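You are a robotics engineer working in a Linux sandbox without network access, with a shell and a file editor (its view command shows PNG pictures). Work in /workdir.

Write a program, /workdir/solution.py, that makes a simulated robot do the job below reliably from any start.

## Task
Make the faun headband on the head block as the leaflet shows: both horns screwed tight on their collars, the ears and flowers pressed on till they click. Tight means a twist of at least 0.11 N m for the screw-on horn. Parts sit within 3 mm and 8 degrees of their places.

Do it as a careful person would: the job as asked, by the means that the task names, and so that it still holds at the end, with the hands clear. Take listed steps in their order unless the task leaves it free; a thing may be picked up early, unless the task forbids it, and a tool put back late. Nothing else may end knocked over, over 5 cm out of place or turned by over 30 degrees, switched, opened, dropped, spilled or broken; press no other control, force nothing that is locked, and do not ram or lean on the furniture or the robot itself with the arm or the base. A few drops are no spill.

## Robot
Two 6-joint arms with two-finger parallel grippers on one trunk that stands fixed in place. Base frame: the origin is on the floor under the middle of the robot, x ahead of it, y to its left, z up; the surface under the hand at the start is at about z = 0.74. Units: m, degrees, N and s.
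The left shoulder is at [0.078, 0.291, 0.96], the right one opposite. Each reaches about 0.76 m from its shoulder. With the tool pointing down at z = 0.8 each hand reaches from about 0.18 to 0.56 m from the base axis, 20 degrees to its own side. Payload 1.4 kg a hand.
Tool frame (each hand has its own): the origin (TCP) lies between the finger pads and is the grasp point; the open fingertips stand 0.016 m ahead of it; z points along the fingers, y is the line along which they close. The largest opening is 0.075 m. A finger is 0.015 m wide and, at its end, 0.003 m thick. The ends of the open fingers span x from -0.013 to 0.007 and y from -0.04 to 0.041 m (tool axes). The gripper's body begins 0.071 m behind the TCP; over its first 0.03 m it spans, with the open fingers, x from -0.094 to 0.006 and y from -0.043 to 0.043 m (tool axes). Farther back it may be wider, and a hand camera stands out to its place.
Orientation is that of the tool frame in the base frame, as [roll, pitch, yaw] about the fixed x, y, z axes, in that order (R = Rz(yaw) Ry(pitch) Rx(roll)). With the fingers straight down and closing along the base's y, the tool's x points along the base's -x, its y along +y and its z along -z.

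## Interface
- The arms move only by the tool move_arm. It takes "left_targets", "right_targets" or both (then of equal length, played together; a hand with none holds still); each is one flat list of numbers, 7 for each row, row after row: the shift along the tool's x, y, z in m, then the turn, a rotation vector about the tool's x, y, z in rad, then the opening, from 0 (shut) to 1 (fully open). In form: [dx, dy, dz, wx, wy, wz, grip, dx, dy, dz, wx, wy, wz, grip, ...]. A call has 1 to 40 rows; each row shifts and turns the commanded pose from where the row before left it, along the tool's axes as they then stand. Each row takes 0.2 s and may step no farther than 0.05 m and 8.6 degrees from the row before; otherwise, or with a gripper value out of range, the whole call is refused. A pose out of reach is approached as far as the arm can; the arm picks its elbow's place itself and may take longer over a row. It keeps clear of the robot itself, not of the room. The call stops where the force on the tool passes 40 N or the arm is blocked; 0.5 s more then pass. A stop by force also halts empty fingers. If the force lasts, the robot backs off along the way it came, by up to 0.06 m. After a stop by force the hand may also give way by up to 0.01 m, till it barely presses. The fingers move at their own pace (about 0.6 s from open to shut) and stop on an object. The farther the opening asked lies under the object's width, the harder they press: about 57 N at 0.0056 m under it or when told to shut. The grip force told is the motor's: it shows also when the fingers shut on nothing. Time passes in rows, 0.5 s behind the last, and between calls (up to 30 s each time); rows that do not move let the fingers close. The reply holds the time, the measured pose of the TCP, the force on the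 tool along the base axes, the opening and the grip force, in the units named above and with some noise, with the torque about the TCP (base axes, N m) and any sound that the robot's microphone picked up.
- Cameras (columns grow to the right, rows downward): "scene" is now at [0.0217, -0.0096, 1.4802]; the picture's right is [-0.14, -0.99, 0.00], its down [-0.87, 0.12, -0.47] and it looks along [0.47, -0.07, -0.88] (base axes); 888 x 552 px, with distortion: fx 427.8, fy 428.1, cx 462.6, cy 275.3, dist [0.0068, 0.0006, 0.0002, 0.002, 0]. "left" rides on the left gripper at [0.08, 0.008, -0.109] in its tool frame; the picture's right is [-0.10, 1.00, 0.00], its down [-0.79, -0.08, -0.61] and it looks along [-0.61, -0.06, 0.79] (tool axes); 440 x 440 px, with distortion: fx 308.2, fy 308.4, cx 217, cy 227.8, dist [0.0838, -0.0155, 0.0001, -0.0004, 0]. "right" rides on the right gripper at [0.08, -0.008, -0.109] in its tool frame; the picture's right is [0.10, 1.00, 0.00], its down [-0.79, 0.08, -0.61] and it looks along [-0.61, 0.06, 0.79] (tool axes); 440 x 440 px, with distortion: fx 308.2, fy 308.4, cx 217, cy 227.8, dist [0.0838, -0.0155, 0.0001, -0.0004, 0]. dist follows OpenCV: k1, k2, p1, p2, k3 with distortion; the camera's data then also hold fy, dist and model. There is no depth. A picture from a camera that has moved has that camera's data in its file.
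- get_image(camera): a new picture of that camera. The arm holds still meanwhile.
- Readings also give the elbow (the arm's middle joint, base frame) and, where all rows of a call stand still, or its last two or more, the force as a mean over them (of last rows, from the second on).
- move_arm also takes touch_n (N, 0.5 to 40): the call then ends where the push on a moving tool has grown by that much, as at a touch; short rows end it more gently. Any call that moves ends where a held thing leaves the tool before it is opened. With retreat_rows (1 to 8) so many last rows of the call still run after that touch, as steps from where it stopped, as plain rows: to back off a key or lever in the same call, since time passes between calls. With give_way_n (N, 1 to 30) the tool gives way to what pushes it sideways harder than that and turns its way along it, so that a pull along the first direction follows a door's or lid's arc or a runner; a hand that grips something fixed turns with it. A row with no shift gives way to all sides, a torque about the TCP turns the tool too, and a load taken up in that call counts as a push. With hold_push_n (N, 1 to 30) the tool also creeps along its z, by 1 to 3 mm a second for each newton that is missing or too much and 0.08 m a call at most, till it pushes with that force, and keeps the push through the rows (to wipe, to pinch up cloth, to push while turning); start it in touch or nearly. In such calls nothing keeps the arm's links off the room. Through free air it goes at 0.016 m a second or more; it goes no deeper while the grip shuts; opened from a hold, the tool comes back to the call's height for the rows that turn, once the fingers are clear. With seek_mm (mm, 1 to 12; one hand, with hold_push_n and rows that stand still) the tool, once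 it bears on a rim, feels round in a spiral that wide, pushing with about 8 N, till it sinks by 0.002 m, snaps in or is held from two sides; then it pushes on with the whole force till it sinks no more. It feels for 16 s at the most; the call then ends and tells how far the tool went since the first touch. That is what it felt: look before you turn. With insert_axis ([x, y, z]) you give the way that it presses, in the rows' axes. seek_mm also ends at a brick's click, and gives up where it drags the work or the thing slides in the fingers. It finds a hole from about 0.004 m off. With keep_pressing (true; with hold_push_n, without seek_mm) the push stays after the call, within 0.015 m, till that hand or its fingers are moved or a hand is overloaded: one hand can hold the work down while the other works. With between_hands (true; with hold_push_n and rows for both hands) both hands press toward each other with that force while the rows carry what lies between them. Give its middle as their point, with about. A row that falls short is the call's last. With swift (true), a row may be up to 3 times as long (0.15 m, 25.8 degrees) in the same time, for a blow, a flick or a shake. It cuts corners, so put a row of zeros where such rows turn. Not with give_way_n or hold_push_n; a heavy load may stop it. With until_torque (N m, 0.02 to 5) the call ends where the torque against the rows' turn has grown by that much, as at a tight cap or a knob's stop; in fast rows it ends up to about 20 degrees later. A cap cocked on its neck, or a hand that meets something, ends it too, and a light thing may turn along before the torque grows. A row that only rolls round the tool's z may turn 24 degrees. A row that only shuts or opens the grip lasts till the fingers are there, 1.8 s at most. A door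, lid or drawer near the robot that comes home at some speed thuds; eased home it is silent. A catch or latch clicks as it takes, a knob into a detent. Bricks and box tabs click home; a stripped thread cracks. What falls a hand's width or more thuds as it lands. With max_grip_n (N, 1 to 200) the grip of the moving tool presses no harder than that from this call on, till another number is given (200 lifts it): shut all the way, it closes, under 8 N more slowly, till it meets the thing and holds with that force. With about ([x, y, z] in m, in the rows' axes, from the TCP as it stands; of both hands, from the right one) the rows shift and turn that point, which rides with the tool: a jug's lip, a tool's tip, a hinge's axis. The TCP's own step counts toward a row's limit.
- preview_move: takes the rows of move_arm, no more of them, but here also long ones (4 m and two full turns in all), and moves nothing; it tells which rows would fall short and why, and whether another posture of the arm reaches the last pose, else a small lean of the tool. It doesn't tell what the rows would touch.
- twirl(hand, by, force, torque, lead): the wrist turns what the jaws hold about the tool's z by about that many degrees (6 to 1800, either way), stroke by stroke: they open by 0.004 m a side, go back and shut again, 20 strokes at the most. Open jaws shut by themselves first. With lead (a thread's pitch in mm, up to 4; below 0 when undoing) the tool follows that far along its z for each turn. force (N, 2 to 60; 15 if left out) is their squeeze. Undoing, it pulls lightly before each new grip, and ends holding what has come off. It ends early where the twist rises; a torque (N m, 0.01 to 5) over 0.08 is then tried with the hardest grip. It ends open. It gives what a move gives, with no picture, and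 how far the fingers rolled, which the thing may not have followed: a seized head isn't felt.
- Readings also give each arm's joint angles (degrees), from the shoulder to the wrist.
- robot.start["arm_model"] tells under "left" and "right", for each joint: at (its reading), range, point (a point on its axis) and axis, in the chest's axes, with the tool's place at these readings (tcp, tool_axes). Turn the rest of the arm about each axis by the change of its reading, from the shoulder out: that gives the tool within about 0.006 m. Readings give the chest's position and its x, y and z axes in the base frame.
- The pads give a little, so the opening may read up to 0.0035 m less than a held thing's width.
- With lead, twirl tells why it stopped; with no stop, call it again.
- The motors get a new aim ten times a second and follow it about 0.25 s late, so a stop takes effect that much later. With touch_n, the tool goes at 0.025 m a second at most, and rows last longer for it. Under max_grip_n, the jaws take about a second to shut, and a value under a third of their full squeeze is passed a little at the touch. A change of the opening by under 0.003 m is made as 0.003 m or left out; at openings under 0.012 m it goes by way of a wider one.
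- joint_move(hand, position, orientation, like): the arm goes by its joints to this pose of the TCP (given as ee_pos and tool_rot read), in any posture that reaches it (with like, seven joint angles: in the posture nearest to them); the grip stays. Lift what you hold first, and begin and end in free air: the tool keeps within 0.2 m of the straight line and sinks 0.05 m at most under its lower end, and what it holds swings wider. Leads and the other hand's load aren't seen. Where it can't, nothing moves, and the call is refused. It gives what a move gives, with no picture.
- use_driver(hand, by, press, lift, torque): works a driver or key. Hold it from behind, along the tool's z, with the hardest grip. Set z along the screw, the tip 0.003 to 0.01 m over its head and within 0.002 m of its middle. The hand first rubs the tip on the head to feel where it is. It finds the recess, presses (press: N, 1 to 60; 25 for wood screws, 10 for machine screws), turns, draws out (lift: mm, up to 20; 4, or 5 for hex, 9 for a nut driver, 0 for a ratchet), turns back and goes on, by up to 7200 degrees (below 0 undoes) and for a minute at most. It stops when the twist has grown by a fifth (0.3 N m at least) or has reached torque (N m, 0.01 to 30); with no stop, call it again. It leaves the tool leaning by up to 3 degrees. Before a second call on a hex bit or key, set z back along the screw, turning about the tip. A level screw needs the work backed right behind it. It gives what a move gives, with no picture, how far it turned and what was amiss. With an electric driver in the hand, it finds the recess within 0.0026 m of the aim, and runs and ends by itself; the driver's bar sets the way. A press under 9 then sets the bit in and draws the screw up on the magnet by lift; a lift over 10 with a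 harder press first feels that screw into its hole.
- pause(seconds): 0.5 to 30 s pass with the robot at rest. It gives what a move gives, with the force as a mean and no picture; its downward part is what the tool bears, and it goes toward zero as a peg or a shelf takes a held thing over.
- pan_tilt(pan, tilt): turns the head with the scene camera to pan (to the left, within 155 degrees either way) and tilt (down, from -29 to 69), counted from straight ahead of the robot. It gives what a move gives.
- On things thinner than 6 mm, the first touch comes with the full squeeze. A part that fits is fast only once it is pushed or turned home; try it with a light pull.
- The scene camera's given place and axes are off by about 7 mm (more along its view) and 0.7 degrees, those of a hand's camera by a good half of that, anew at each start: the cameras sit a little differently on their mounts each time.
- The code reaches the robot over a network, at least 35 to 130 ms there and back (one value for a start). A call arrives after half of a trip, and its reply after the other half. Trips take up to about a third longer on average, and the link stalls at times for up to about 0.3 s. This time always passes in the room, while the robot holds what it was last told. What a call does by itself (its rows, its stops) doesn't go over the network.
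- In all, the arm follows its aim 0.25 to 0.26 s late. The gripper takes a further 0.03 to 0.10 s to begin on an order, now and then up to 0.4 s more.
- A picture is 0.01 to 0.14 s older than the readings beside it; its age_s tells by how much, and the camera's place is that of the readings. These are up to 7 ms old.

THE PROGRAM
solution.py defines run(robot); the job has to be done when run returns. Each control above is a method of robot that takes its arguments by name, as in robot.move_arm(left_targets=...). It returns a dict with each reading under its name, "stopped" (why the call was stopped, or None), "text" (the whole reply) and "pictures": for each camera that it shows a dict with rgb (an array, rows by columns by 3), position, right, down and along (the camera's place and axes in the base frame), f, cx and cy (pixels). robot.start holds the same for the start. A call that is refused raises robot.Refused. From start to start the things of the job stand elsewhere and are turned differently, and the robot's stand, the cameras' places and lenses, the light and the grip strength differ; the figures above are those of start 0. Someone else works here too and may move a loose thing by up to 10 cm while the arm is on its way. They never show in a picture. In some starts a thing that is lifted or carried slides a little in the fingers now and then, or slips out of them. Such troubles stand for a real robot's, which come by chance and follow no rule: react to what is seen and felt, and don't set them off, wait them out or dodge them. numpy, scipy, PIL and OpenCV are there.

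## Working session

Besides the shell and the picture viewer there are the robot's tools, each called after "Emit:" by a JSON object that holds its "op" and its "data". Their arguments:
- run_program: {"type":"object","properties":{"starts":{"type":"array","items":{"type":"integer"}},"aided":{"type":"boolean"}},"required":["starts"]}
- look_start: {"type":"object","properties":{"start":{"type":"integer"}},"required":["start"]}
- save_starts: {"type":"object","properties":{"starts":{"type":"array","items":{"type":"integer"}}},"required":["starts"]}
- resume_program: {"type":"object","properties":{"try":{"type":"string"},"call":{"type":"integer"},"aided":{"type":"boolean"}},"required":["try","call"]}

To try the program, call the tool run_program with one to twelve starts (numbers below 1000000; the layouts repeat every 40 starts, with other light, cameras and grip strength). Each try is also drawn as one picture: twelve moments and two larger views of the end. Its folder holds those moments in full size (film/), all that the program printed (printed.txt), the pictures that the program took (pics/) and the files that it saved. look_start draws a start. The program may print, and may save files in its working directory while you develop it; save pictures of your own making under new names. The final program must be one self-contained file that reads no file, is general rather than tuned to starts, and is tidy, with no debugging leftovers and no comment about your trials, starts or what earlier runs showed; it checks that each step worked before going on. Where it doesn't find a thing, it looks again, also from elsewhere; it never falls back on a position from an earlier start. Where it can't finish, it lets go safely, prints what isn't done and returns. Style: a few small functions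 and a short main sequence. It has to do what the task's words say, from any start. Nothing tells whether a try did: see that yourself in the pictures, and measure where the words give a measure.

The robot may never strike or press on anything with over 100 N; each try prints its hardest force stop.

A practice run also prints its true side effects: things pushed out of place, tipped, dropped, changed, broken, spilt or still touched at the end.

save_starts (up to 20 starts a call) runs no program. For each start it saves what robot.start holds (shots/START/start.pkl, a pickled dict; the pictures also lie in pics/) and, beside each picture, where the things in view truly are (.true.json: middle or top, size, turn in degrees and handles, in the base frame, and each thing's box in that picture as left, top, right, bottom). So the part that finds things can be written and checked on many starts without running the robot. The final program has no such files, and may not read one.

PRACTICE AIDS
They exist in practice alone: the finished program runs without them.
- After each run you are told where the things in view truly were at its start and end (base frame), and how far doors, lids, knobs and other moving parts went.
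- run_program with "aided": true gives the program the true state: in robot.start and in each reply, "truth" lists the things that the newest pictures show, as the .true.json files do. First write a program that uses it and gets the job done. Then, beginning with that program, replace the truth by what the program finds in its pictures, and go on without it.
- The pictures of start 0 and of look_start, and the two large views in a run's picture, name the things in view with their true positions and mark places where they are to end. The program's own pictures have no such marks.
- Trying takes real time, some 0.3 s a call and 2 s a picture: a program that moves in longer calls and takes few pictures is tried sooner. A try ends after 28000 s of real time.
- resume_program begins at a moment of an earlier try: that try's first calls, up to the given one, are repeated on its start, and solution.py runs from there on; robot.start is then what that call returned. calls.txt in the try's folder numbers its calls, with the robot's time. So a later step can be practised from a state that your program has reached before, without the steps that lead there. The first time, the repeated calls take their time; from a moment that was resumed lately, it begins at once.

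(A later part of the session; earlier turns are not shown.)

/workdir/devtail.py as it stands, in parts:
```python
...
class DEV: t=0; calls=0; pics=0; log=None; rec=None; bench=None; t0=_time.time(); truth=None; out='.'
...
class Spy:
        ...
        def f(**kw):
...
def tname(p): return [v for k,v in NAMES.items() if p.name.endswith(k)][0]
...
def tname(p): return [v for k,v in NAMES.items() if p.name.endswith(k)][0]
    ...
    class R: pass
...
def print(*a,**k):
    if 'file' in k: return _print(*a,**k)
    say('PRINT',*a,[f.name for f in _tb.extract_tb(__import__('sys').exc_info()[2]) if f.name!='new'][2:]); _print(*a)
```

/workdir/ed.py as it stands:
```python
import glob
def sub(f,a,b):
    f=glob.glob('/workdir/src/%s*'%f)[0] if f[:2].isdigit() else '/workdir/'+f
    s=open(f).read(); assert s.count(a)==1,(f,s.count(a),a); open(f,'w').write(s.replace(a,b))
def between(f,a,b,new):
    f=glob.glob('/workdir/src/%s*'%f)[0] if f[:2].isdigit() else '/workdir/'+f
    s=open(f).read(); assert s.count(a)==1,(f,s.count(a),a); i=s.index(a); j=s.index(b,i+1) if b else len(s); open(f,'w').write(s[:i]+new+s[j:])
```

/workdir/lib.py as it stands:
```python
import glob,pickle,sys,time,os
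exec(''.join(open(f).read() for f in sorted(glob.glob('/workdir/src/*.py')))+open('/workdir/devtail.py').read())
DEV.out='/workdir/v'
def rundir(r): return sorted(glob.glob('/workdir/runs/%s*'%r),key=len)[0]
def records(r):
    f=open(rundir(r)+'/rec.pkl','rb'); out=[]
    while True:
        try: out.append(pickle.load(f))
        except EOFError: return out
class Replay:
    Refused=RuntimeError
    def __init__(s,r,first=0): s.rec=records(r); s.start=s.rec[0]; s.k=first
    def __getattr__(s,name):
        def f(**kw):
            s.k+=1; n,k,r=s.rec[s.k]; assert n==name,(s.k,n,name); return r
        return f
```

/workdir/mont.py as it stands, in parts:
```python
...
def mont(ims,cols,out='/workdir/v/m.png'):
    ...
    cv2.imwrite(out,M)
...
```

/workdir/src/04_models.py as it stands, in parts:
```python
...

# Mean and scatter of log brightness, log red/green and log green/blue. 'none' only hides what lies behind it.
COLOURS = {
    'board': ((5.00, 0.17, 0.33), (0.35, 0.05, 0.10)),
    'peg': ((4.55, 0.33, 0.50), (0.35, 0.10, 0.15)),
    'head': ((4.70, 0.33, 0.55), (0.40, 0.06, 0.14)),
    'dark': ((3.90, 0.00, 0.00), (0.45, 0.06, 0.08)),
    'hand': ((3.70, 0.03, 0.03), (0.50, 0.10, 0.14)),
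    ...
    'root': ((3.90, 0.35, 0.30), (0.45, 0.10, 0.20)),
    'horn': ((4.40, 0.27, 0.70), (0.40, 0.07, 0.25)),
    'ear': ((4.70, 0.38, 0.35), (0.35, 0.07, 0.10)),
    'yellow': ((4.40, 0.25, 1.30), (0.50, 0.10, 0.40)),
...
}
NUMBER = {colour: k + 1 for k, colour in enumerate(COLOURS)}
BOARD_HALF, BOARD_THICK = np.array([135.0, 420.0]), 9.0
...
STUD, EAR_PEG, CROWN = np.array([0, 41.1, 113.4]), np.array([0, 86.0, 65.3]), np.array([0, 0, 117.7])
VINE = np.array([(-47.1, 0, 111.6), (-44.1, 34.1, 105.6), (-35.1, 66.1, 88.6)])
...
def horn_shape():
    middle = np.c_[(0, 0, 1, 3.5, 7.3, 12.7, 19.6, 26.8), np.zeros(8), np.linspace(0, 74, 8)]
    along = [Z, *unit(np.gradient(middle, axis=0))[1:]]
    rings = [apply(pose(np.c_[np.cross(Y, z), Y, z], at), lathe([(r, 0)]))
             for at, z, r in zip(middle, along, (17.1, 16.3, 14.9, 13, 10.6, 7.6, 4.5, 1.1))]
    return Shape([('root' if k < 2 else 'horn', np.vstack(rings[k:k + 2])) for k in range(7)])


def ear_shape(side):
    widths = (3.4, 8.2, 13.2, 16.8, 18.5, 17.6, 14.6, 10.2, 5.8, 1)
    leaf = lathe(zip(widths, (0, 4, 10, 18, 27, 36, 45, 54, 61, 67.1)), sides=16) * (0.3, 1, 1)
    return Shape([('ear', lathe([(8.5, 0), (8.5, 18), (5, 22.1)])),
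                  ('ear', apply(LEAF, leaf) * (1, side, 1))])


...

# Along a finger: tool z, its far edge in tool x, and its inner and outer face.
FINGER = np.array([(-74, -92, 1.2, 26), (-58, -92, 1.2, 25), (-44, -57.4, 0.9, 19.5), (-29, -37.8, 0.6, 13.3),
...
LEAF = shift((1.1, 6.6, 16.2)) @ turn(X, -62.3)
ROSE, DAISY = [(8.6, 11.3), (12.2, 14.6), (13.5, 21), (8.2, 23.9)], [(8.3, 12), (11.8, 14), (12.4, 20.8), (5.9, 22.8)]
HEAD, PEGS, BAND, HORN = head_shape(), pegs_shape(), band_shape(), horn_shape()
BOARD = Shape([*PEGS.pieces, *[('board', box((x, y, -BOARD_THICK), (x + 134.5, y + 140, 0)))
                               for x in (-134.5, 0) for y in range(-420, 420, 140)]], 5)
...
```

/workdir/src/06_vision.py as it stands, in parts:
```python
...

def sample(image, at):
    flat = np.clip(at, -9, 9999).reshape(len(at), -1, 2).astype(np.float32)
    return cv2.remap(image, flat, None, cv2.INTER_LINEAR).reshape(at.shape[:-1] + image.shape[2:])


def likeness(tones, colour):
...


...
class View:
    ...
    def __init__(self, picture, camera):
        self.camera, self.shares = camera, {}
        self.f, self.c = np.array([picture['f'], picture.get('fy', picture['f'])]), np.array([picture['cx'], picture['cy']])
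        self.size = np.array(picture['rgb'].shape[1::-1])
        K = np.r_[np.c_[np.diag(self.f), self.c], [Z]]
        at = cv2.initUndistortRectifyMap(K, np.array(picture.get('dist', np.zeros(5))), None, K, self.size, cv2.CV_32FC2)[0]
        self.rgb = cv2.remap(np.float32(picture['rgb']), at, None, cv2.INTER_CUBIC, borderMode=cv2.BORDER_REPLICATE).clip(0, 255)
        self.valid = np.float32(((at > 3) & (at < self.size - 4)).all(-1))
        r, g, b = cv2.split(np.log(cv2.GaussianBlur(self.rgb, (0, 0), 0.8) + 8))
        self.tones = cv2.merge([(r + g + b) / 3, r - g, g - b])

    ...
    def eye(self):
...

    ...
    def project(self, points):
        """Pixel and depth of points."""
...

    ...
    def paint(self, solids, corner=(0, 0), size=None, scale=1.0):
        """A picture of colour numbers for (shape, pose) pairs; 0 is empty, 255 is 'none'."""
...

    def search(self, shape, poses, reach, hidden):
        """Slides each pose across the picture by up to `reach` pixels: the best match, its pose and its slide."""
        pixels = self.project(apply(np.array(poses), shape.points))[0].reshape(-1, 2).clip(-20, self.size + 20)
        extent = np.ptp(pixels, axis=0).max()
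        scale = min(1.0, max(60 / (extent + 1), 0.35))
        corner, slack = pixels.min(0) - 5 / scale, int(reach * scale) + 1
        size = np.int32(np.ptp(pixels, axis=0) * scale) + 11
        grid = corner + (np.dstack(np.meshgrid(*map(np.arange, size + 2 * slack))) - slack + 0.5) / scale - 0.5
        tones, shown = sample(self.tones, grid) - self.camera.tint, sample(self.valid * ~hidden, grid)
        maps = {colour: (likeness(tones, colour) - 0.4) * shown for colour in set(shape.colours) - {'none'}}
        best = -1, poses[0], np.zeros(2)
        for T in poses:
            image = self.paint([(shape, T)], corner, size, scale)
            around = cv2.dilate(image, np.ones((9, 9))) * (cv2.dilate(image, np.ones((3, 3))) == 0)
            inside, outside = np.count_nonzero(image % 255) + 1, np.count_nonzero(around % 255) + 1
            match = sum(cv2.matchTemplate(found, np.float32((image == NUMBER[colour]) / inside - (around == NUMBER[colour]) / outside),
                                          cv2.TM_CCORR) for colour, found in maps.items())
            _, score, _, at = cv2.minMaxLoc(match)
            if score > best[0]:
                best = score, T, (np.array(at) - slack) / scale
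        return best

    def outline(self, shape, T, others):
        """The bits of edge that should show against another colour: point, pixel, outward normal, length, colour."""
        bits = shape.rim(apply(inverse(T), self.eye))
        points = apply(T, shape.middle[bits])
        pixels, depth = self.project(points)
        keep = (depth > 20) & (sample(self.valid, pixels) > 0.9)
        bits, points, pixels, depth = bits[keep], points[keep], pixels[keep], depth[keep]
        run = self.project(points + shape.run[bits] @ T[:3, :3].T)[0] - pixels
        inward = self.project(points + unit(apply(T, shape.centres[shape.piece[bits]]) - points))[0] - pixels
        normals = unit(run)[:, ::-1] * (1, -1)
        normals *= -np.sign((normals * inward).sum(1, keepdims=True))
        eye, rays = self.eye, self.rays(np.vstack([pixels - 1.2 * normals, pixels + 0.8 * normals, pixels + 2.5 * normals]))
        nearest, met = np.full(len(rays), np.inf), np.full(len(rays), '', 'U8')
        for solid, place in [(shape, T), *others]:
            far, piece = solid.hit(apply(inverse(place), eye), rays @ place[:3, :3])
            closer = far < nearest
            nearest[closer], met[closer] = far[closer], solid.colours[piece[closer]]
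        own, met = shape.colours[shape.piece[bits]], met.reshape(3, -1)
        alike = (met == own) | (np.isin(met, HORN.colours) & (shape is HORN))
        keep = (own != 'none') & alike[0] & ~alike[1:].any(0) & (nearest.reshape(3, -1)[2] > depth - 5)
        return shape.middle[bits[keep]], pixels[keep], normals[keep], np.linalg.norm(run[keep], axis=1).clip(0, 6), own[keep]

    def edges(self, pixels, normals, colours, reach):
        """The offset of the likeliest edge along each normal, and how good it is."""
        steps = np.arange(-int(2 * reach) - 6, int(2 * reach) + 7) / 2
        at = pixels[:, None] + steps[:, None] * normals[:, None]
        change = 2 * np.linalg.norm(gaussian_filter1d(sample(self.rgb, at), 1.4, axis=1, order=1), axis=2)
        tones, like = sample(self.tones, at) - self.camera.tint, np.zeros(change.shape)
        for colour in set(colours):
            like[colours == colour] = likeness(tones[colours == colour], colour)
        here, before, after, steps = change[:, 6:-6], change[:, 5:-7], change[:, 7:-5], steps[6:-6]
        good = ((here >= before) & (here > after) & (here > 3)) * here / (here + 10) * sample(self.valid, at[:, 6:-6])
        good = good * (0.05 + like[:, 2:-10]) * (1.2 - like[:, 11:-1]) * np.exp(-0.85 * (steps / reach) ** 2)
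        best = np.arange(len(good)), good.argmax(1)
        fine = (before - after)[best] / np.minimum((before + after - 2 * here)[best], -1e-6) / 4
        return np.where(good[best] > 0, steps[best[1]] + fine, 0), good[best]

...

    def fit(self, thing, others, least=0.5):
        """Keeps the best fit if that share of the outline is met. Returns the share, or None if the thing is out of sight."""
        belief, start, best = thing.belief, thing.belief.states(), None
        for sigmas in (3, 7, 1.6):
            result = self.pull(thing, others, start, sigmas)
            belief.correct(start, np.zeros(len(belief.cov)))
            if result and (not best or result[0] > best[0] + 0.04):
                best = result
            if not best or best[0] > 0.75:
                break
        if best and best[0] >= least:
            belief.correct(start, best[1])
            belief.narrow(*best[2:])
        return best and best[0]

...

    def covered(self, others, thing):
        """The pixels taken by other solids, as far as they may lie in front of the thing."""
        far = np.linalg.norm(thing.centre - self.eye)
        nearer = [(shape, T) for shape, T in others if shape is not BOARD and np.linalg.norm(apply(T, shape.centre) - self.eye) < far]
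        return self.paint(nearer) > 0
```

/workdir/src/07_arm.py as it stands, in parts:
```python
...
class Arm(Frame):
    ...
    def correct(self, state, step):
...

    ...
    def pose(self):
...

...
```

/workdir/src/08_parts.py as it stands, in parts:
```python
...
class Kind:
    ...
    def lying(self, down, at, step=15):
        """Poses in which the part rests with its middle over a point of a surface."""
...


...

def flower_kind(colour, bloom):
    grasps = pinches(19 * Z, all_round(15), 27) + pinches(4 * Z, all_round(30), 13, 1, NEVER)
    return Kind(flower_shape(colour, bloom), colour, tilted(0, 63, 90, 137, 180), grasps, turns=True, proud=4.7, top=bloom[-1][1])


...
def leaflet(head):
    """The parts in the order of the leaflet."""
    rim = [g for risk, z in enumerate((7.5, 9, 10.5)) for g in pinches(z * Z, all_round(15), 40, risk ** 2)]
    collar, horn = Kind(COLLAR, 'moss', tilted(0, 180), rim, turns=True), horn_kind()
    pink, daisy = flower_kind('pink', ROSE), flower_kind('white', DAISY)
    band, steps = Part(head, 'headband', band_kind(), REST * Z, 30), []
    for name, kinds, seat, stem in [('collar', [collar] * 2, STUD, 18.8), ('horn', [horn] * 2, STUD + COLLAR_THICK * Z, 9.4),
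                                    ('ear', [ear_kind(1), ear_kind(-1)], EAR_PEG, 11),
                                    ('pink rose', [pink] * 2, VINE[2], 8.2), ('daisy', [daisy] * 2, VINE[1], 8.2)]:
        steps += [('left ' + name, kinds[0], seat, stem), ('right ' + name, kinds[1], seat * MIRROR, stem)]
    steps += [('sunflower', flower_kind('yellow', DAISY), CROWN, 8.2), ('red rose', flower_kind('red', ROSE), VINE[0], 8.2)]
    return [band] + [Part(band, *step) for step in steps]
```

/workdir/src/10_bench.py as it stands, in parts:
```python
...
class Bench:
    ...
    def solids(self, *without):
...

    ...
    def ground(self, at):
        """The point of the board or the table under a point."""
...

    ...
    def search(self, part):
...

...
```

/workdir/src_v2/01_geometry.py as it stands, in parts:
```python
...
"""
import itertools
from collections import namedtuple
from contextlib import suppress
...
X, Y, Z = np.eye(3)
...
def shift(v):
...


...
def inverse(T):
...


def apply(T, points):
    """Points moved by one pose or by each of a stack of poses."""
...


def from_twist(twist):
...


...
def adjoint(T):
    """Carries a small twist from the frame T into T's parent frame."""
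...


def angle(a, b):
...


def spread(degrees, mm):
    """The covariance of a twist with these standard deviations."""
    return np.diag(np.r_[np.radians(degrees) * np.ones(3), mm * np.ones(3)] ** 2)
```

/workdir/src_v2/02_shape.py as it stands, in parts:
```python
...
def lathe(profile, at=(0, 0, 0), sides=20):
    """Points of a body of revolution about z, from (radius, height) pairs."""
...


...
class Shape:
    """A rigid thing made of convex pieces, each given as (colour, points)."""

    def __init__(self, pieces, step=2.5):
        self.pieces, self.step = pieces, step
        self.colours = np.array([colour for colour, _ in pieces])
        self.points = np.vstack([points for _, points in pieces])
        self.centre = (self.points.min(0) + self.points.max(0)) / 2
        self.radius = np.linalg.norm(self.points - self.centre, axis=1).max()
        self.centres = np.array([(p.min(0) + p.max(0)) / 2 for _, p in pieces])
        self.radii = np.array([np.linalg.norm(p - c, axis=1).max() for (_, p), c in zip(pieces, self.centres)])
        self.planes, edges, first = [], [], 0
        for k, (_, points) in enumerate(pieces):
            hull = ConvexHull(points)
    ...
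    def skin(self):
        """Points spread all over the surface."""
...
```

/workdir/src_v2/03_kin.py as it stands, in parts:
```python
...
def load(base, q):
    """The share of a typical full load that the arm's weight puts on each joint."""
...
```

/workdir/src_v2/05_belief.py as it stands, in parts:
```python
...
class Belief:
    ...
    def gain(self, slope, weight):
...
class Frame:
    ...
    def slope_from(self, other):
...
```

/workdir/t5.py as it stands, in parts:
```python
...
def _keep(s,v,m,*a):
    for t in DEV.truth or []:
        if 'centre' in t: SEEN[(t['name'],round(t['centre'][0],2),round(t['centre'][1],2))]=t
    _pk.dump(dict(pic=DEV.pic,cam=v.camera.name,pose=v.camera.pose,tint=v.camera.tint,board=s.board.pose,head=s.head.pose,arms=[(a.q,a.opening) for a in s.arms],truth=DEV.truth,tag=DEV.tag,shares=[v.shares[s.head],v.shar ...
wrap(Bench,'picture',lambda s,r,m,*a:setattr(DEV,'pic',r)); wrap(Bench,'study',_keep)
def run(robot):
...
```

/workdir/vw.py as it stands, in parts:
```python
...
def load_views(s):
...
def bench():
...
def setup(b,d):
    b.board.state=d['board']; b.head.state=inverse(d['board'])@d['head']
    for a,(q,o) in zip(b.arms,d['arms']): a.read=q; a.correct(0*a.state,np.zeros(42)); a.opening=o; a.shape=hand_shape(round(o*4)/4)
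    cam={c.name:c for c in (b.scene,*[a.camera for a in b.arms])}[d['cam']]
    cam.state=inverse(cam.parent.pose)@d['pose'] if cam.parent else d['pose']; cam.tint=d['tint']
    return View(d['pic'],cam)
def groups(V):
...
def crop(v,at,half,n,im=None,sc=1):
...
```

View /workdir/v/m.png

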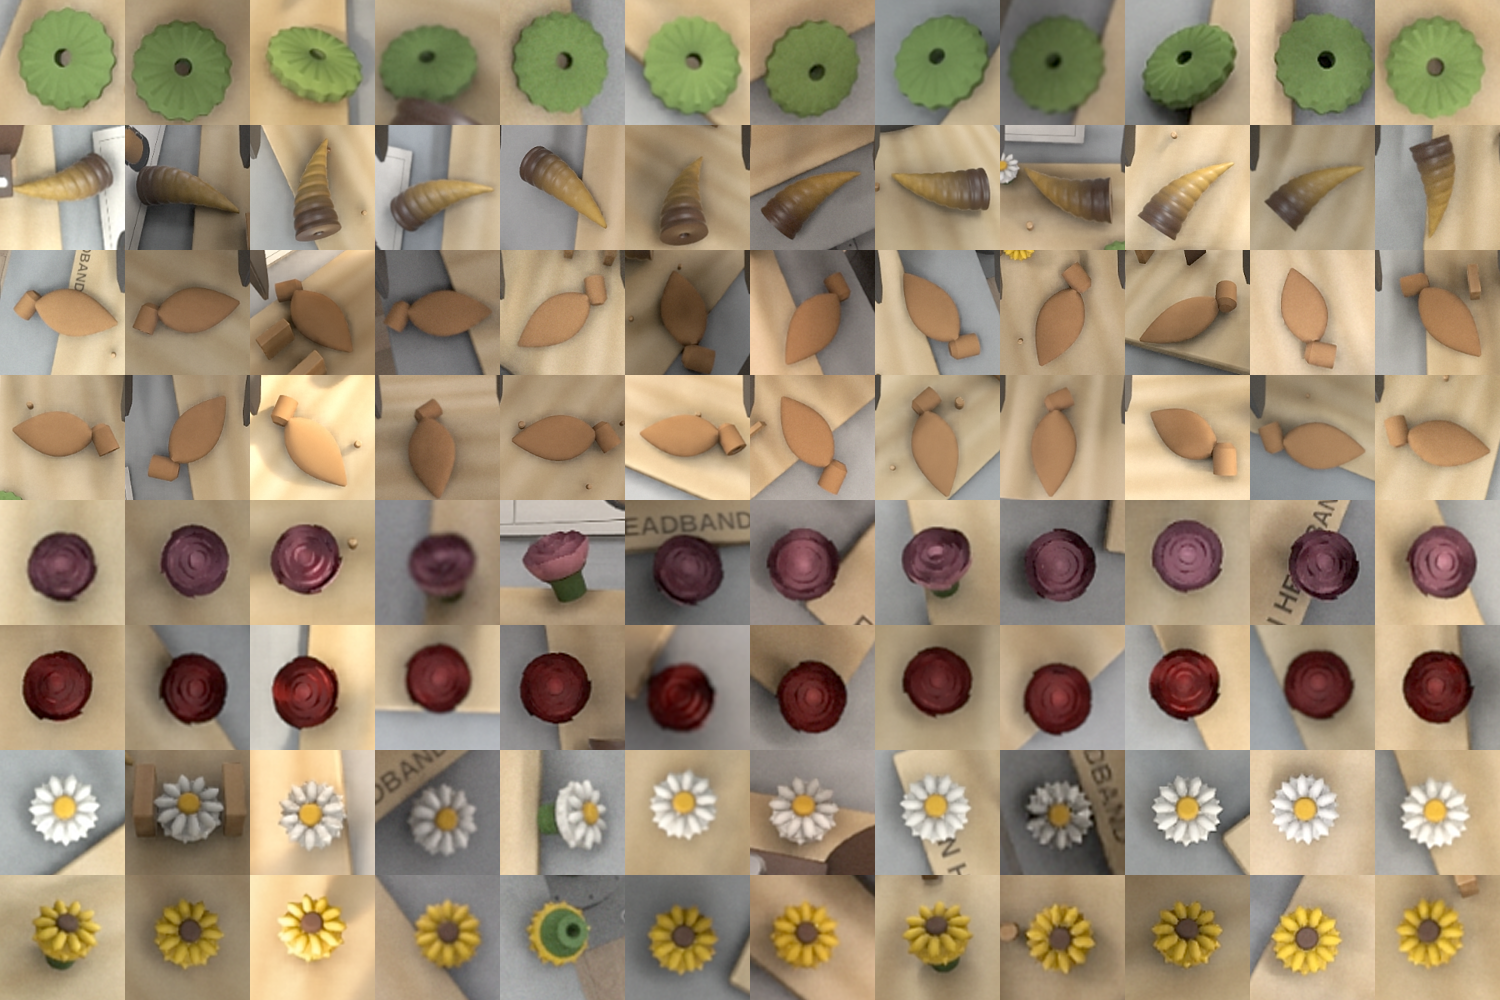

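```bash
cd /workdir && python - <<'E'
from ed import *
sub('02','''"""A rigid thing made of convex pieces, each given as (colour, points)."""

    def __init__(self, pieces, step=2.5):
        self.pieces, self.step = pieces, step
''','''"""A rigid thing made of convex pieces, each given as (colour, points). Colours that blend make no edges."""

    def __init__(self, pieces, step=2.5, blends=False):
        self.pieces, self.step, self.blends = pieces, step, blends
''')
sub('04',"return Shape([('root' if k < 2 else 'horn', np.vstack(rings[k:k + 2])) for k in range(7)])",
"colours = ['root'] * 2 + ['horn'] * 2 + ['tip'] * 3\n    return Shape([(colour, np.vstack(rings[k:k + 2])) for k, colour in enumerate(colours)], blends=True)")
sub('04',"    'horn': ((4.40, 0.27, 0.70), (0.40, 0.07, 0.25)),\n","    'horn': ((4.20, 0.27, 0.55), (0.40, 0.07, 0.25)),\n    'tip': ((4.40, 0.30, 0.85), (0.40, 0.07, 0.25)),\n    'lining': ((4.70, 0.35, 0.05), (0.40, 0.07, 0.10)),\n    'gold': ((4.70, 0.30, 1.00), (0.40, 0.10, 0.35)),\n")
between('04',"    return Shape([('ear', lathe([(8.5, 0)","# Along a finger",'''    lining = (leaf - 32 * Z) * (0.6, 0.72, 0.75) + (-2.7, 0, 32)
    return Shape([('ear', lathe([(8.5, 0), (8.5, 18), (5, 22.1)])), ('ear', apply(LEAF, leaf) * (1, side, 1)),
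                  ('lining', apply(LEAF, lining) * (1, side, 1))], blends=True)


def flower_shape(bloom, colour, heart=None):
    pieces, top = [('green', lathe([(6.2, 0), (6.9, bloom[0][1])])), (colour, lathe(bloom))], bloom[-1][1]
    return Shape(pieces + [(heart, lathe([(3.8, top - 1), (3.8, top + 0.1)]))] * bool(heart))


''')
sub('08',"def flower_kind(colour, bloom):","def flower_kind(colour, bloom, heart=None):")
sub('08',"flower_shape(colour, bloom)","flower_shape(bloom, colour, heart)")
sub('08',"flower_kind('white', DAISY)","flower_kind('white', DAISY, 'gold')")
sub('08',"""    steps += [('sunflower', flower_kind('yellow', DAISY), CROWN, 8.2), ('red rose', flower_kind('red', ROSE), VINE[0], 8.2)]
""","""    steps += [('sunflower', flower_kind('yellow', DAISY, 'root'), CROWN, 8.2),
              ('red rose', flower_kind('red', ROSE), VINE[0], 8.2)]
""")
between('06',"    def search(self, shape","    def outline(",'''    def match(self, shape, poses, shifts, hidden):
        """How well the colours of a shape meet the picture, for each pose moved by each shift."""
        centre = apply(poses[0], shape.centre)
        slides = self.project(centre + shifts)[0] - self.project(centre)[0]
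        pixels = self.project(apply(np.array(poses), shape.points))[0].reshape(-1, 2).clip(-20, self.size + 20)
        scale = min(1.0, max(60 / (np.ptp(pixels, axis=0).max() + 1), 0.35))
        corner, slack = pixels.min(0) - 5 / scale, min(int(abs(slides).max() * scale) + 1, 60)
        size = np.int32(np.ptp(pixels, axis=0) * scale) + 11
        grid = corner + (np.dstack(np.meshgrid(*map(np.arange, size + 2 * slack))) - slack + 0.5) / scale - 0.5
        tones, shown = sample(self.tones, grid) - self.camera.tint, sample(self.valid * ~hidden, grid)
        maps = {colour: (likeness(tones, colour) - 0.4) * shown for colour in set(shape.colours) - {'none'}}
        scores = []
        for T in poses:
            image = self.paint([(shape, T)], corner, size, scale)
            around = cv2.dilate(image, np.ones((9, 9))) * (cv2.dilate(image, np.ones((3, 3))) == 0)
            inside, outside = np.count_nonzero(image % 255) + 1, np.count_nonzero(around % 255) + 1
            stamps = {colour: (image == NUMBER[colour]) / inside - (around == NUMBER[colour]) / outside for colour in maps}
            met = sum(cv2.matchTemplate(maps[colour], np.float32(stamps[colour]), cv2.TM_CCORR) for colour in maps)
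            scores.append(sample(met, slides * scale + slack))
        return np.array(scores)

''')
sub('06',"""        for solid, place in [(shape, T), *others]:
""","""        mine = np.zeros(len(rays), bool)
        for solid, place in [(shape, T), *others]:
""")
sub('06',"nearest[closer], met[closer] = far[closer], solid.colours[piece[closer]]","nearest[closer], met[closer], mine[closer] = far[closer], solid.colours[piece[closer]], place is T")
sub('06',"(np.isin(met, HORN.colours) & (shape is HORN))","(mine.reshape(3, -1) & shape.blends)")
sub('06',"""        return shape.middle[bits[keep]], pixels[keep], normals[keep], np.linalg.norm(run[keep], axis=1).clip(0, 6), own[keep]
""","""        points, normals, relative = shape.middle[bits[keep]], normals[keep], inverse(self.camera.pose) @ T
        seen, across = apply(relative, points), normals * self.f
        slopes = np.c_[across, -(across * seen[:, :2]).sum(1) / seen[:, 2]] / seen[:, 2:] @ relative[:3, :3]
        return Outline(points, pixels[keep], normals, np.linalg.norm(run[keep], axis=1).clip(0, 6), own[keep],
                       np.c_[np.cross(points, slopes), slopes])
""")
sub('06','"""The bits of edge that should show against another colour: point, pixel, outward normal, length, colour."""','"""The bits of edge that should show against another colour."""')
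sub('06',"def sample(image, at):","# Bits of edge. The rows tell how far each moves along its normal for a twist of the thing.\nOutline = namedtuple('Outline', 'points pixels normals lengths colours rows')\nTripod = namedtuple('Tripod', 'pose tint')\n\n\ndef sample(image, at):")
between('06',"    def edges(self","    def fit(self",'''    def edges(self, outline, reach):
        """The offset of the likeliest edge along each normal, the trust in it, and the share of the outline that is met."""
        steps = np.arange(-int(2 * reach) - 6, int(2 * reach) + 7) / 2
        at = outline.pixels[:, None] + steps[:, None] * outline.normals[:, None]
        change = 2 * np.linalg.norm(gaussian_filter1d(sample(self.rgb, at), 1.4, axis=1, order=1), axis=2)
        tones, like = sample(self.tones, at) - self.camera.tint, np.zeros(change.shape)
        for colour in set(outline.colours):
            like[outline.colours == colour] = likeness(tones[outline.colours == colour], colour)
        here, before, after, steps = change[:, 6:-6], change[:, 5:-7], change[:, 7:-5], steps[6:-6]
        good = ((here >= before) & (here > after) & (here > 3)) * here / (here + 10) * sample(self.valid, at[:, 6:-6])
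        good = good * (0.05 + like[:, 2:-10]) * (1.2 - like[:, 11:-1]) * np.exp(-0.85 * (steps / reach) ** 2)
        best = np.arange(len(good)), good.argmax(1)
        fine = (before - after)[best] / np.minimum((before + after - 2 * here)[best], -1e-6) / 4
        offsets, good = np.where(good[best] > 0, steps[best[1]] + fine, 0), good[best]
        share = np.average((good > 0.1) & (abs(offsets) < 1.2), weights=outline.lengths)
        return offsets, good * outline.lengths / (1 + (4 * offsets / reach) ** 2) / reach, share

    def pull(self, thing, others, start, sigmas):
        """Pulls a thing's outline onto the picture, looking for it within so many standard deviations."""
        belief, reach = thing.belief, None
        step = np.zeros(len(belief.cov))
        while reach is None or reach > 1.5:
            outline, slope = self.outline(thing.shape, thing.pose, others), thing.slope_from(self.camera)
            rows, doubt = outline.rows, slope @ belief.cov @ slope.T
            if outline.lengths.sum() < 25:
                return None
            if reach is None:
                reach = min(sigmas * (1 + np.sqrt(((rows @ doubt) * rows).sum(1).mean())), 16 if sigmas < 4 else 90)
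            if reach > 16:
                slides = lattice((reach, reach), 2)
                shifts = slides / self.f * self.project(thing.centre)[1] @ self.camera.pose[:3, :2].T
                offsets = outline.normals @ slides[self.match(thing.shape, [thing.pose], shifts, self.covered(others, thing.centre)).argmax()]
                trust, reach = outline.lengths / outline.lengths.sum(), 12
            else:
                offsets, trust, share = self.edges(outline, max(reach, 2.5))
                reach *= 0.75
            weight, drive = rows.T @ (rows * trust[:, None]), rows.T @ (trust * offsets)
            flaw = self.flaw(outline.points, inverse(self.camera.pose) @ thing.pose)
            damping = np.linalg.inv(np.eye(6) + weight @ flaw)
            weight = damping @ weight
            step = belief.gain(slope, weight) @ (damping @ drive + weight @ slope @ step)
            belief.correct(start, step)
        surprise = (slope @ step) @ np.linalg.solve(doubt + flaw, slope @ step)
        return share - 0.04 * max(np.sqrt(surprise) - 3, 0), step, slope, weight

''')
between('06',"    def covered(self",None,'''    def covered(self, solids, at):
        """The pixels taken by solids, as far as they may lie in front of a point."""
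        far = np.linalg.norm(at - self.eye)
        return self.paint([(shape, T) for shape, T in solids
                           if shape is not BOARD and np.linalg.norm(apply(T, shape.centre) - self.eye) < far]) > 0

    def keep(self, solids):
        """A copy that stays true when the camera and these solids move on."""
        kept = copy.copy(self)
        kept.camera, kept.solids = Tripod(self.camera.pose, self.camera.tint), solids
        return kept
''')
sub('01',"import itertools\n","import copy\nimport itertools\n")
sub('01',"def spread(degrees, mm):",'''def lattice(halves, step):
    """Evenly spaced points in a box around the origin."""
    return np.array(list(itertools.product(*(np.arange(-(half // step), half // step + 1) * step for half in halves))))


def spread(degrees, mm):''')
open('src/06b_find.py','w').write('''

# ---------------------------------------------------------------- finding loose things

Find = namedtuple('Find', 'score kind pose')


def footing(shape, T):
    """How high the lowest point of a thing is over the board or the table, and how a twist changes that."""
    points = apply(T, shape.skin)
    heights = points[:, 2] + np.clip(3 * (abs(points[:, :2]) - BOARD_HALF + 3).max(1), 0, BOARD_THICK)
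    return heights.min(), np.r_[np.cross(shape.skin[heights.argmin()], T[2, :3]), T[2, :3]]


def guesses(views, kind, at, reach):
    """For each way that a kind of part may lie near a point, the place where its colours meet the views best."""
    poses = [T for down in kind.downs for T in kind.lying(down, at)]
    shifts = lattice((reach, reach, 3 * (len(views) > 1)), 1.5) * (1, 1, 3)
    scores = np.mean([view.match(kind.shape, poses, shifts, view.covered(view.solids, at)) for view in views], axis=0)
    return [Find(row.max(), kind, shift(shifts[row.argmax()]) @ T) for row, T in zip(scores, poses)]


def refine(views, board, find):
    """Pulls the outline of a thing on the table onto all views at once, and rates the result."""
    shape, T, step = find.kind.shape, find.pose, np.zeros(6)
    stiffness = np.linalg.inv(adjoint(shift(shape.centre)) @ spread(15, 6) @ adjoint(shift(shape.centre)).T)
    for reach in min(shape.radius / 5, 8) * 0.8 ** np.arange(8):
        height, slope = footing(shape, inverse(board) @ T)
        weight, drive, shares = stiffness + np.outer(slope, slope), -stiffness @ step - slope * height, []
        for view in views:
            outline = view.outline(shape, T, view.solids)
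            if outline.lengths.sum() > 15:
                offsets, trust, share = view.edges(outline, max(reach * view.f[0] / np.linalg.norm(view.eye - T[:3, 3]), 2.5))
                weight, drive = weight + outline.rows.T * trust @ outline.rows, drive + outline.rows.T @ (trust * offsets)
                shares.append(share)
        move = np.linalg.solve(weight, drive)
        step, T = step + move, T @ from_twist(move)
    colours = [view.match(shape, [T], np.zeros((1, 3)), view.covered(view.solids, apply(T, shape.centre))) for view in views]
    return Find(np.mean(colours) * np.mean(shares or 0), find.kind, T)


def best(finds, count):
    return sorted(finds, key=lambda find: -find.score)[:count]
''')
E
sed -i 's/return Find(np.mean(colours) \* np.mean(shares or 0)/DEV.parts=np.mean(colours),shares\n    &/' src/06b_find.py; mv src/06b_find.py src/06x_find.py; ls src; export LC_ALL=C; python - <<'E'
import glob; print(sorted(glob.glob('/workdir/src/*.py'))[5:8])
E
cat > h1.py <<'E'
# multi-view search on the collected close views; keeps the fits
from vw import *
from mont import mont
b=bench(); KIND={tname(p):p.kind for p in b.parts}; ims=[]
try: FITS=pickle.load(open('fits.pkl','rb'))
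except Exception: FITS={}
def draw(v,shape,T,half,n=150):
    im=cv2.resize((255*(v.rgb[:,:,::-1]/255)**0.75).astype(np.uint8),None,fx=2,fy=2,interpolation=cv2.INTER_CUBIC)
    for p in v.outline(shape,T,v.solids).pixels: cv2.circle(im,tuple(((p+.5)*32-8).astype(int)),12,(255,255,0),-1,cv2.LINE_AA,4)
    return crop(v,apply(T,shape.centre),half,n,im,2)
if __name__=='__main__':
  for s in range(int(sys.argv[1]),int(sys.argv[2])):
    V=load_views(s); out=[]
    for k,ds in groups(V).items():
        if not any(o in k[0] for o in sys.argv[3].split(',')): continue
        kind,at=KIND[k[0]],np.array(k[1:]); views=[setup(b,d).keep(b.solids()) for d in ds[:2]]; t0=time.time()
        tr=min([t for d in V for t in d['truth'] or [] if t['name']==k[0] and 'centre' in t],key=lambda t:np.linalg.norm(np.array(t['centre'])*1e3-at))
        g=best(guesses(views,kind,b.ground(at)+(3,-4,0),15),6); R=[(refine(views,b.board.pose,f),DEV.parts) for f in g]; i=np.argmax([r[0].score for r in R]); f,(c,sh)=R[i]
        FITS[(s,*k)]=f.pose,f.score; err=apply(f.pose,kind.shape.centre)-at; tilt=angle(f.pose[:3,2],Z)
        bad=f.score<float(os.environ.get('TH',.35)) or np.linalg.norm(err)>6
        if bad or os.environ.get('ALL'):
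            print(s,k[0],f'rank{i} g{g[0].score:.2f} s{f.score:.2f} c{c:.2f}',np.round(sh,2),err.round(1),'tilt',tilt.round(),tr.get('tilt'),f'{time.time()-t0:.1f}s'); ims+=[draw(v,kind.shape,f.pose,kind.shape.radius*1.3) for v in views]
        else: out.append(f'{f.score:.2f}')
    print(s,*out)
  pickle.dump(FITS,open('fits.pkl','wb'))
  if ims: mont(ims[:60],10)
E
python h1.py 0 12 horn
```

```text
01_geometry.py
02_shape.py
03_kin.py
04_models.py
05_belief.py
06_vision.py
06x_find.py
07_arm.py
08_parts.py
09_space.py
10_bench.py
11_plan.py
12_make.py
['/workdir/src/06_vision.py', '/workdir/src/06x_find.py', '/workdir/src/07_arm.py']
0 0.53 0.36
1 0.45 0.40
2 screw-on horn rank5 g0.34 s0.23 c0.31 [0.81 0.7 ] [ 1.5  2.2 -0.8] tilt 99.0 97 1.3s
2 0.43
3 screw-on horn rank3 g0.37 s0.34 c0.40 [0.93 0.78] [-1.4  3.2 -3.7] tilt 104.0 103 1.2s
3 0.46
4 0.60 0.43
5 screw-on horn rank0 g0.31 s0.23 c0.28 [0.77 0.87] [-3.1  0.7 -2. ] tilt 103.0 103 1.3s
5 0.39
6 0.67 0.49
7 0.40 0.38
8 screw-on horn rank0 g0.36 s0.28 c0.33 [0.77 0.93] [-2.9 -0.9 -3.2] tilt 104.0 103 1.1s
8 screw-on horn rank4 g0.74 s0.70 c0.77 [0.88 0.94] [-2.1 -0.4 -6.2] tilt 102.0 97 1.1s
8
9 screw-on horn rank2 g0.38 s0.34 c0.39 [0.85 0.89] [-0.8 -0.1 -0.5] tilt 94.0 97 1.1s
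9 0.41
10 screw-on horn rank1 g0.48 s0.23 c0.47 [0.41 0.57] [ 0.6  0.3 -1.5] tilt 101.0 103 1.2s
10 0.38
11 0.43 0.55
```

```bash
cd /workdir && TH=0.15 python h1.py 0 12 ear,collar,rose,daisy,sunf | grep rank; cat > col.py <<'E'
from h1 import *
S={}; rng=np.random.default_rng(0)
for s in sorted({k[0] for k in FITS}):
    V=load_views(s)
    for k,ds in groups(V).items():
        if (s,*k) not in FITS or FITS[(s,*k)][1]<0.2: continue
        T,shape=FITS[(s,*k)][0],KIND[k[0]].shape
        for d in ds[:2]:
            v=setup(b,d); own=v.paint([(shape,T)]); whole=v.paint(b.solids()+[(shape,T)])
            for c in set(shape.colours):
                px=(v.tones-v.camera.tint)[(cv2.erode(np.uint8((own==NUMBER[c])&(whole==own)),np.ones((3,3)))>0)&(v.valid>0)]
                if len(px)>8: S.setdefault(str(c),[]).append(px[rng.integers(len(px),size=40)])
S2={}
for f in glob.glob('runs/0[1-9][0-9]*/tones.pkl'):
    f=open(f,'rb')
    while True:
        try: cam,got=pickle.load(f)
        except EOFError: break
        for c,px in got.items(): S2.setdefault(c,[]).append(px)
pickle.dump((S,S2),open('tones_all.pkl','wb'))
for c in COLOURS:
    o=[]
    for Z_ in (S,S2):
        if c in Z_:
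            x=np.vstack(Z_[c]); lo,m,hi=np.percentile(x,[10,50,90],axis=0); r=np.corrcoef(x.T); o+=[len(Z_[c]),m,(hi-lo)/2.56,r[[0,0,1],[1,2,2]].round(1)]
    print(c,*o)
E
python col.py
```

```text
0 white daisy rank0 g0.20 s0.14 c0.20 [0.7  0.67] [-0.1 -0.8 -1.7] tilt 0.0 0 0.5s
2 white daisy rank0 g0.22 s0.05 c0.21 [0.25 0.27] [  6.5 -17.5  -1.3] tilt 89.0 0 0.3s
3 white daisy rank1 g0.21 s0.02 c0.13 [0.19 0.19] [ -7.2 -19.3  -2.5] tilt 68.0 0 0.4s
3 white daisy rank1 g0.25 s0.09 c0.25 [0.42 0.29] [-11.    3.5   1. ] tilt 135.0 180 0.4s
5 red rose rank0 g0.51 s0.47 c0.50 [0.94 0.93] [-6.2 -0.6 -1.3] tilt 3.0 0 0.2s
6 white daisy rank2 g0.06 s0.00 c0.05 [0.1  0.03] [13.2  6.1 -1.8] tilt 61.0 0 0.4s
8 white daisy rank4 g0.18 s0.10 c0.17 [0.6  0.58] [-1.8  6.1  0.5] tilt 38.0 0 0.3s
8 right faun ear rank1 g0.49 s0.50 c0.53 [0.95 0.94] [-4.7 -1.1 -4. ] tilt 89.0 90 0.4s
9 white daisy rank3 g0.20 s0.04 c0.18 [0.27 0.24] [-10.  -18.4   1. ] tilt 43.0 0 0.4s
board 1041 [5.01 0.17 0.33] [0.14 0.02 0.03] [-0.5 -0.4  0.6]
peg 932 [4.47 0.31 0.47] [0.34 0.05 0.08] [-0.7 -0.7  0.9]
head 692 [4.66 0.3  0.46] [0.32 0.04 0.08] [-0.2 -0.1  0.9]
dark 639 [3.92 0.07 0.12] [0.37 0.11 0.17] [0.3 0.3 1. ]
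hand
steel 418 [4.6  0.04 0.12] [0.46 0.06 0.1 ] [-0.4 -0.5 -0.2]
brown 439 [3.83 0.28 0.24] [0.36 0.06 0.08] [-0.4 -0.5  0.2]
green 61 [ 3.67 -0.09  0.58] [0.34 0.11 0.12] [-0.  -0.2 -0.2] 644 [ 3.91 -0.07  0.5 ] [0.41 0.09 0.12] [-0.1 -0.5 -0. ]
moss 50 [ 4.43 -0.2   0.68] [0.23 0.03 0.05] [-0.3  0.1 -0.5] 415 [ 4.34 -0.19  0.67] [0.38 0.06 0.07] [-0.4 -0.1 -0.4]
root 67 [4.07 0.29 0.27] [0.26 0.06 0.11] [-0.5 -0.3  0.6] 234 [4.06 0.25 0.28] [0.37 0.06 0.12] [-0.6 -0.4  0.8]
horn 48 [4.4  0.27 0.53] [0.25 0.04 0.12] [-0.3 -0.2  0.8] 221 [4.53 0.26 0.57] [0.31 0.04 0.13] [-0.5 -0.1  0.7]
tip 48 [4.59 0.27 0.67] [0.24 0.03 0.1 ] [-0.6 -0.4  0.8]
lining
gold 28 [4.72 0.3  1.12] [0.13 0.02 0.13] [-0.6 -0.3  0.7]
ear 48 [4.54 0.37 0.48] [0.23 0.02 0.03] [-0.3 -0.1  0.7] 361 [4.59 0.37 0.48] [0.25 0.03 0.05] [-0.4 -0.3  0.8]
yellow 22 [4.42 0.27 1.22] [0.27 0.03 0.24] [-0.3 -0.5  0.6] 124 [4.53 0.27 1.15] [0.29 0.04 0.29] [-0.8 -0.   0.2]
white 28 [5.09 0.05 0.12] [0.23 0.03 0.04] [-0.6 -0.6  0.9] 182 [5.05 0.06 0.13] [0.25 0.07 0.16] [-0.6 -0.5  0.9]
red 24 [3.44 1.08 0.09] [0.36 0.19 0.08] [-0.4 -0.1 -0.3] 206 [3.5  1.05 0.1 ] [0.35 0.2  0.1 ] [-0.5  0.2 -0.3]
pink 48 [ 4.14  0.57 -0.09] [0.37 0.07 0.05] [-0.4  0.2 -0.6] 245 [ 4.13  0.57 -0.08] [0.33 0.07 0.08] [-0.4  0.1 -0.4]
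```

```bash
cd /workdir && python - <<'E'
import pickle,numpy as np
from ed import *
S,S2=pickle.load(open('tones_all.pkl','rb'))
lines=[]
for c in 'board peg head dark hand steel brown green moss root horn tip ear lining gold yellow white red pink'.split():
    if c=='hand': m,s=(3.7,0.02,0.03),(.5,.09,.14)
    elif c=='lining': m,s=(4.65,0.26,0.12),(.35,.04,.06)
    else:
        x=np.vstack([np.vstack(Z[c])[np.random.randint(40*len(Z[c]),size=5000)] for Z in (S,S2) if c in Z and not(c=='horn' and Z is S2)]); x[:,1]-=0.4*x[:,2]
        lo,m,hi=np.percentile(x,[10,50,90],axis=0); s=np.hypot((hi-lo)/2.56,(0.2,0.012,0.03))
    if c=='dark': m,s=(3.9,0.01,0.04),(.45,.04,.1)
    if c=='board': m,s=(5.0,0.04,0.33),(.35,.03,.08)
    lines.append("    '%s': ((%.2f, %.2f, %.2f), (%.2f, %.3f, %.2f)),"%(c,*m,*s))
print('\n'.join(lines))
between('04',"COLOURS = {","NUMBER = ","COLOURS = {\n"+'\n'.join(lines)+"\n}\n")
sub('04',"log brightness, log red/green and log green/blue","brightness, redness and yellowness, in logarithms")
sub('06',"r - g, g - b])","r - 1.4 * g + 0.4 * b, g - b])")
sub('vw.py',"cam.tint=d['tint']","cam.tint=np.float32(d['tint']-d.get('old',1)*0.4*d['tint'][2]*Y)")
sub('t5.py',"dict(pic=","dict(old=0,pic=")
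E
mkdir -p oldtones; for f in runs/*/tones.pkl; do mv $f oldtones/$(basename $(dirname $f)).pkl; done
TH=0.33 python h1.py 0 12 horn,ear,collar,rose,daisy,sunf | grep rank
```

```text
    'board': ((5.00, 0.04, 0.33), (0.35, 0.030, 0.08)),
    'peg': ((4.47, 0.12, 0.47), (0.39, 0.029, 0.08)),
    'head': ((4.66, 0.11, 0.46), (0.37, 0.025, 0.08)),
    'dark': ((3.90, 0.01, 0.04), (0.45, 0.040, 0.10)),
    'hand': ((3.70, 0.02, 0.03), (0.50, 0.090, 0.14)),
    'steel': ((4.60, 0.00, 0.12), (0.50, 0.050, 0.10)),
    'brown': ((3.84, 0.18, 0.24), (0.42, 0.043, 0.08)),
    'green': ((3.77, -0.29, 0.55), (0.44, 0.118, 0.13)),
    'moss': ((4.40, -0.47, 0.68), (0.36, 0.060, 0.07)),
    'root': ((4.06, 0.14, 0.28), (0.38, 0.049, 0.12)),
    'horn': ((4.40, 0.06, 0.53), (0.32, 0.029, 0.12)),
    'tip': ((4.60, 0.01, 0.66), (0.31, 0.028, 0.10)),
    'ear': ((4.57, 0.18, 0.48), (0.31, 0.020, 0.05)),
    'lining': ((4.65, 0.26, 0.12), (0.35, 0.040, 0.06)),
    'gold': ((4.72, -0.14, 1.12), (0.24, 0.041, 0.14)),
    'yellow': ((4.46, -0.21, 1.19), (0.35, 0.087, 0.26)),
    'white': ((5.07, 0.00, 0.12), (0.32, 0.019, 0.07)),
    'red': ((3.46, 1.02, 0.09), (0.41, 0.210, 0.10)),
    'pink': ((4.14, 0.60, -0.09), (0.40, 0.091, 0.08)),
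0 white daisy rank0 g0.33 s0.29 c0.35 [0.85 0.82] [ 0.1 -0.5 -1.2] tilt 1.0 0 0.4s
0 white daisy rank0 g0.32 s0.25 c0.34 [0.75 0.72] [-0.1 -0.8 -1.7] tilt 0.0 0 0.5s
2 yellow sunflower rank0 g0.50 s0.31 c0.51 [0.59 0.63] [-0.7  1.8 -0.5] tilt 1.0 0 0.4s
2 white daisy rank0 g0.33 s0.27 c0.34 [0.81 0.8 ] [-1.   0.8 -1.2] tilt 2.0 0 0.5s
2 screw-on horn rank1 g0.31 s0.23 c0.28 [0.78 0.83] [ 1.5  2.1 -1. ] tilt 98.0 97 1.2s
2 white daisy rank4 g0.22 s0.05 c0.19 [0.29 0.28] [ 9.4 -8.3 -2.1] tilt 82.0 0 0.3s
3 white daisy rank2 g0.16 s0.04 c0.14 [0.58 0.02] [-4.4  0.7  0.1] tilt 18.0 0 0.4s
3 white daisy rank0 g0.31 s0.24 c0.33 [0.78 0.68] [-4.4  2.  -1.6] tilt 2.0 0 0.5s
3 white daisy rank2 g0.19 s0.07 c0.19 [0.43 0.29] [-10.6   2.    1.9] tilt 132.0 180 0.4s
4 white daisy rank1 g0.32 s0.27 c0.34 [0.79 0.78] [-1.9  0.9 -2.1] tilt 61.0 62 0.5s
4 white daisy rank0 g0.35 s0.30 c0.37 [0.8  0.81] [-4.4 -2.2 -1.8] tilt 1.0 0 0.4s
5 screw-on horn rank3 g0.28 s0.24 c0.29 [0.81 0.87] [-2.9  0.5 -1.9] tilt 101.0 103 1.2s
5 red rose rank0 g0.50 s0.47 c0.50 [0.94 0.94] [-6.2 -0.5 -1.3] tilt 3.0 0 0.2s
6 white daisy rank4 g0.04 s0.00 c0.02 [0.11 0.02] [-1.8 13.5  3. ] tilt 132.0 0 0.4s
7 pink rose rank0 g0.43 s0.21 c0.41 [0.97 0.02] [ 0.   1.2 -0.4] tilt 5.0 0 0.3s
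8 white daisy rank0 g0.32 s0.29 c0.34 [0.94 0.76] [-2.2  0.6 -1.4] tilt 3.0 0 0.3s
8 screw-on horn rank4 g0.76 s0.73 c0.79 [0.91 0.96] [-2.1 -0.3 -6.1] tilt 102.0 97 1.1s
8 right faun ear rank0 g0.81 s0.81 c0.86 [0.94 0.95] [-4.7 -1.1 -4. ] tilt 89.0 90 0.4s
9 white daisy rank1 g0.22 s0.18 c0.23 [0.8  0.75] [-0.7 -0.3 -0.6] tilt 0.0 0 0.4s
10 white daisy rank0 g0.38 s0.30 c0.39 [0.81 0.73] [-3.8  0.3 -0.6] tilt 4.0 0 0.3s
10 screw-on horn rank5 g0.55 s0.24 c0.57 [0.46 0.4 ] [-4.1 -3.2  0.8] tilt 101.0 103 1.2s
```

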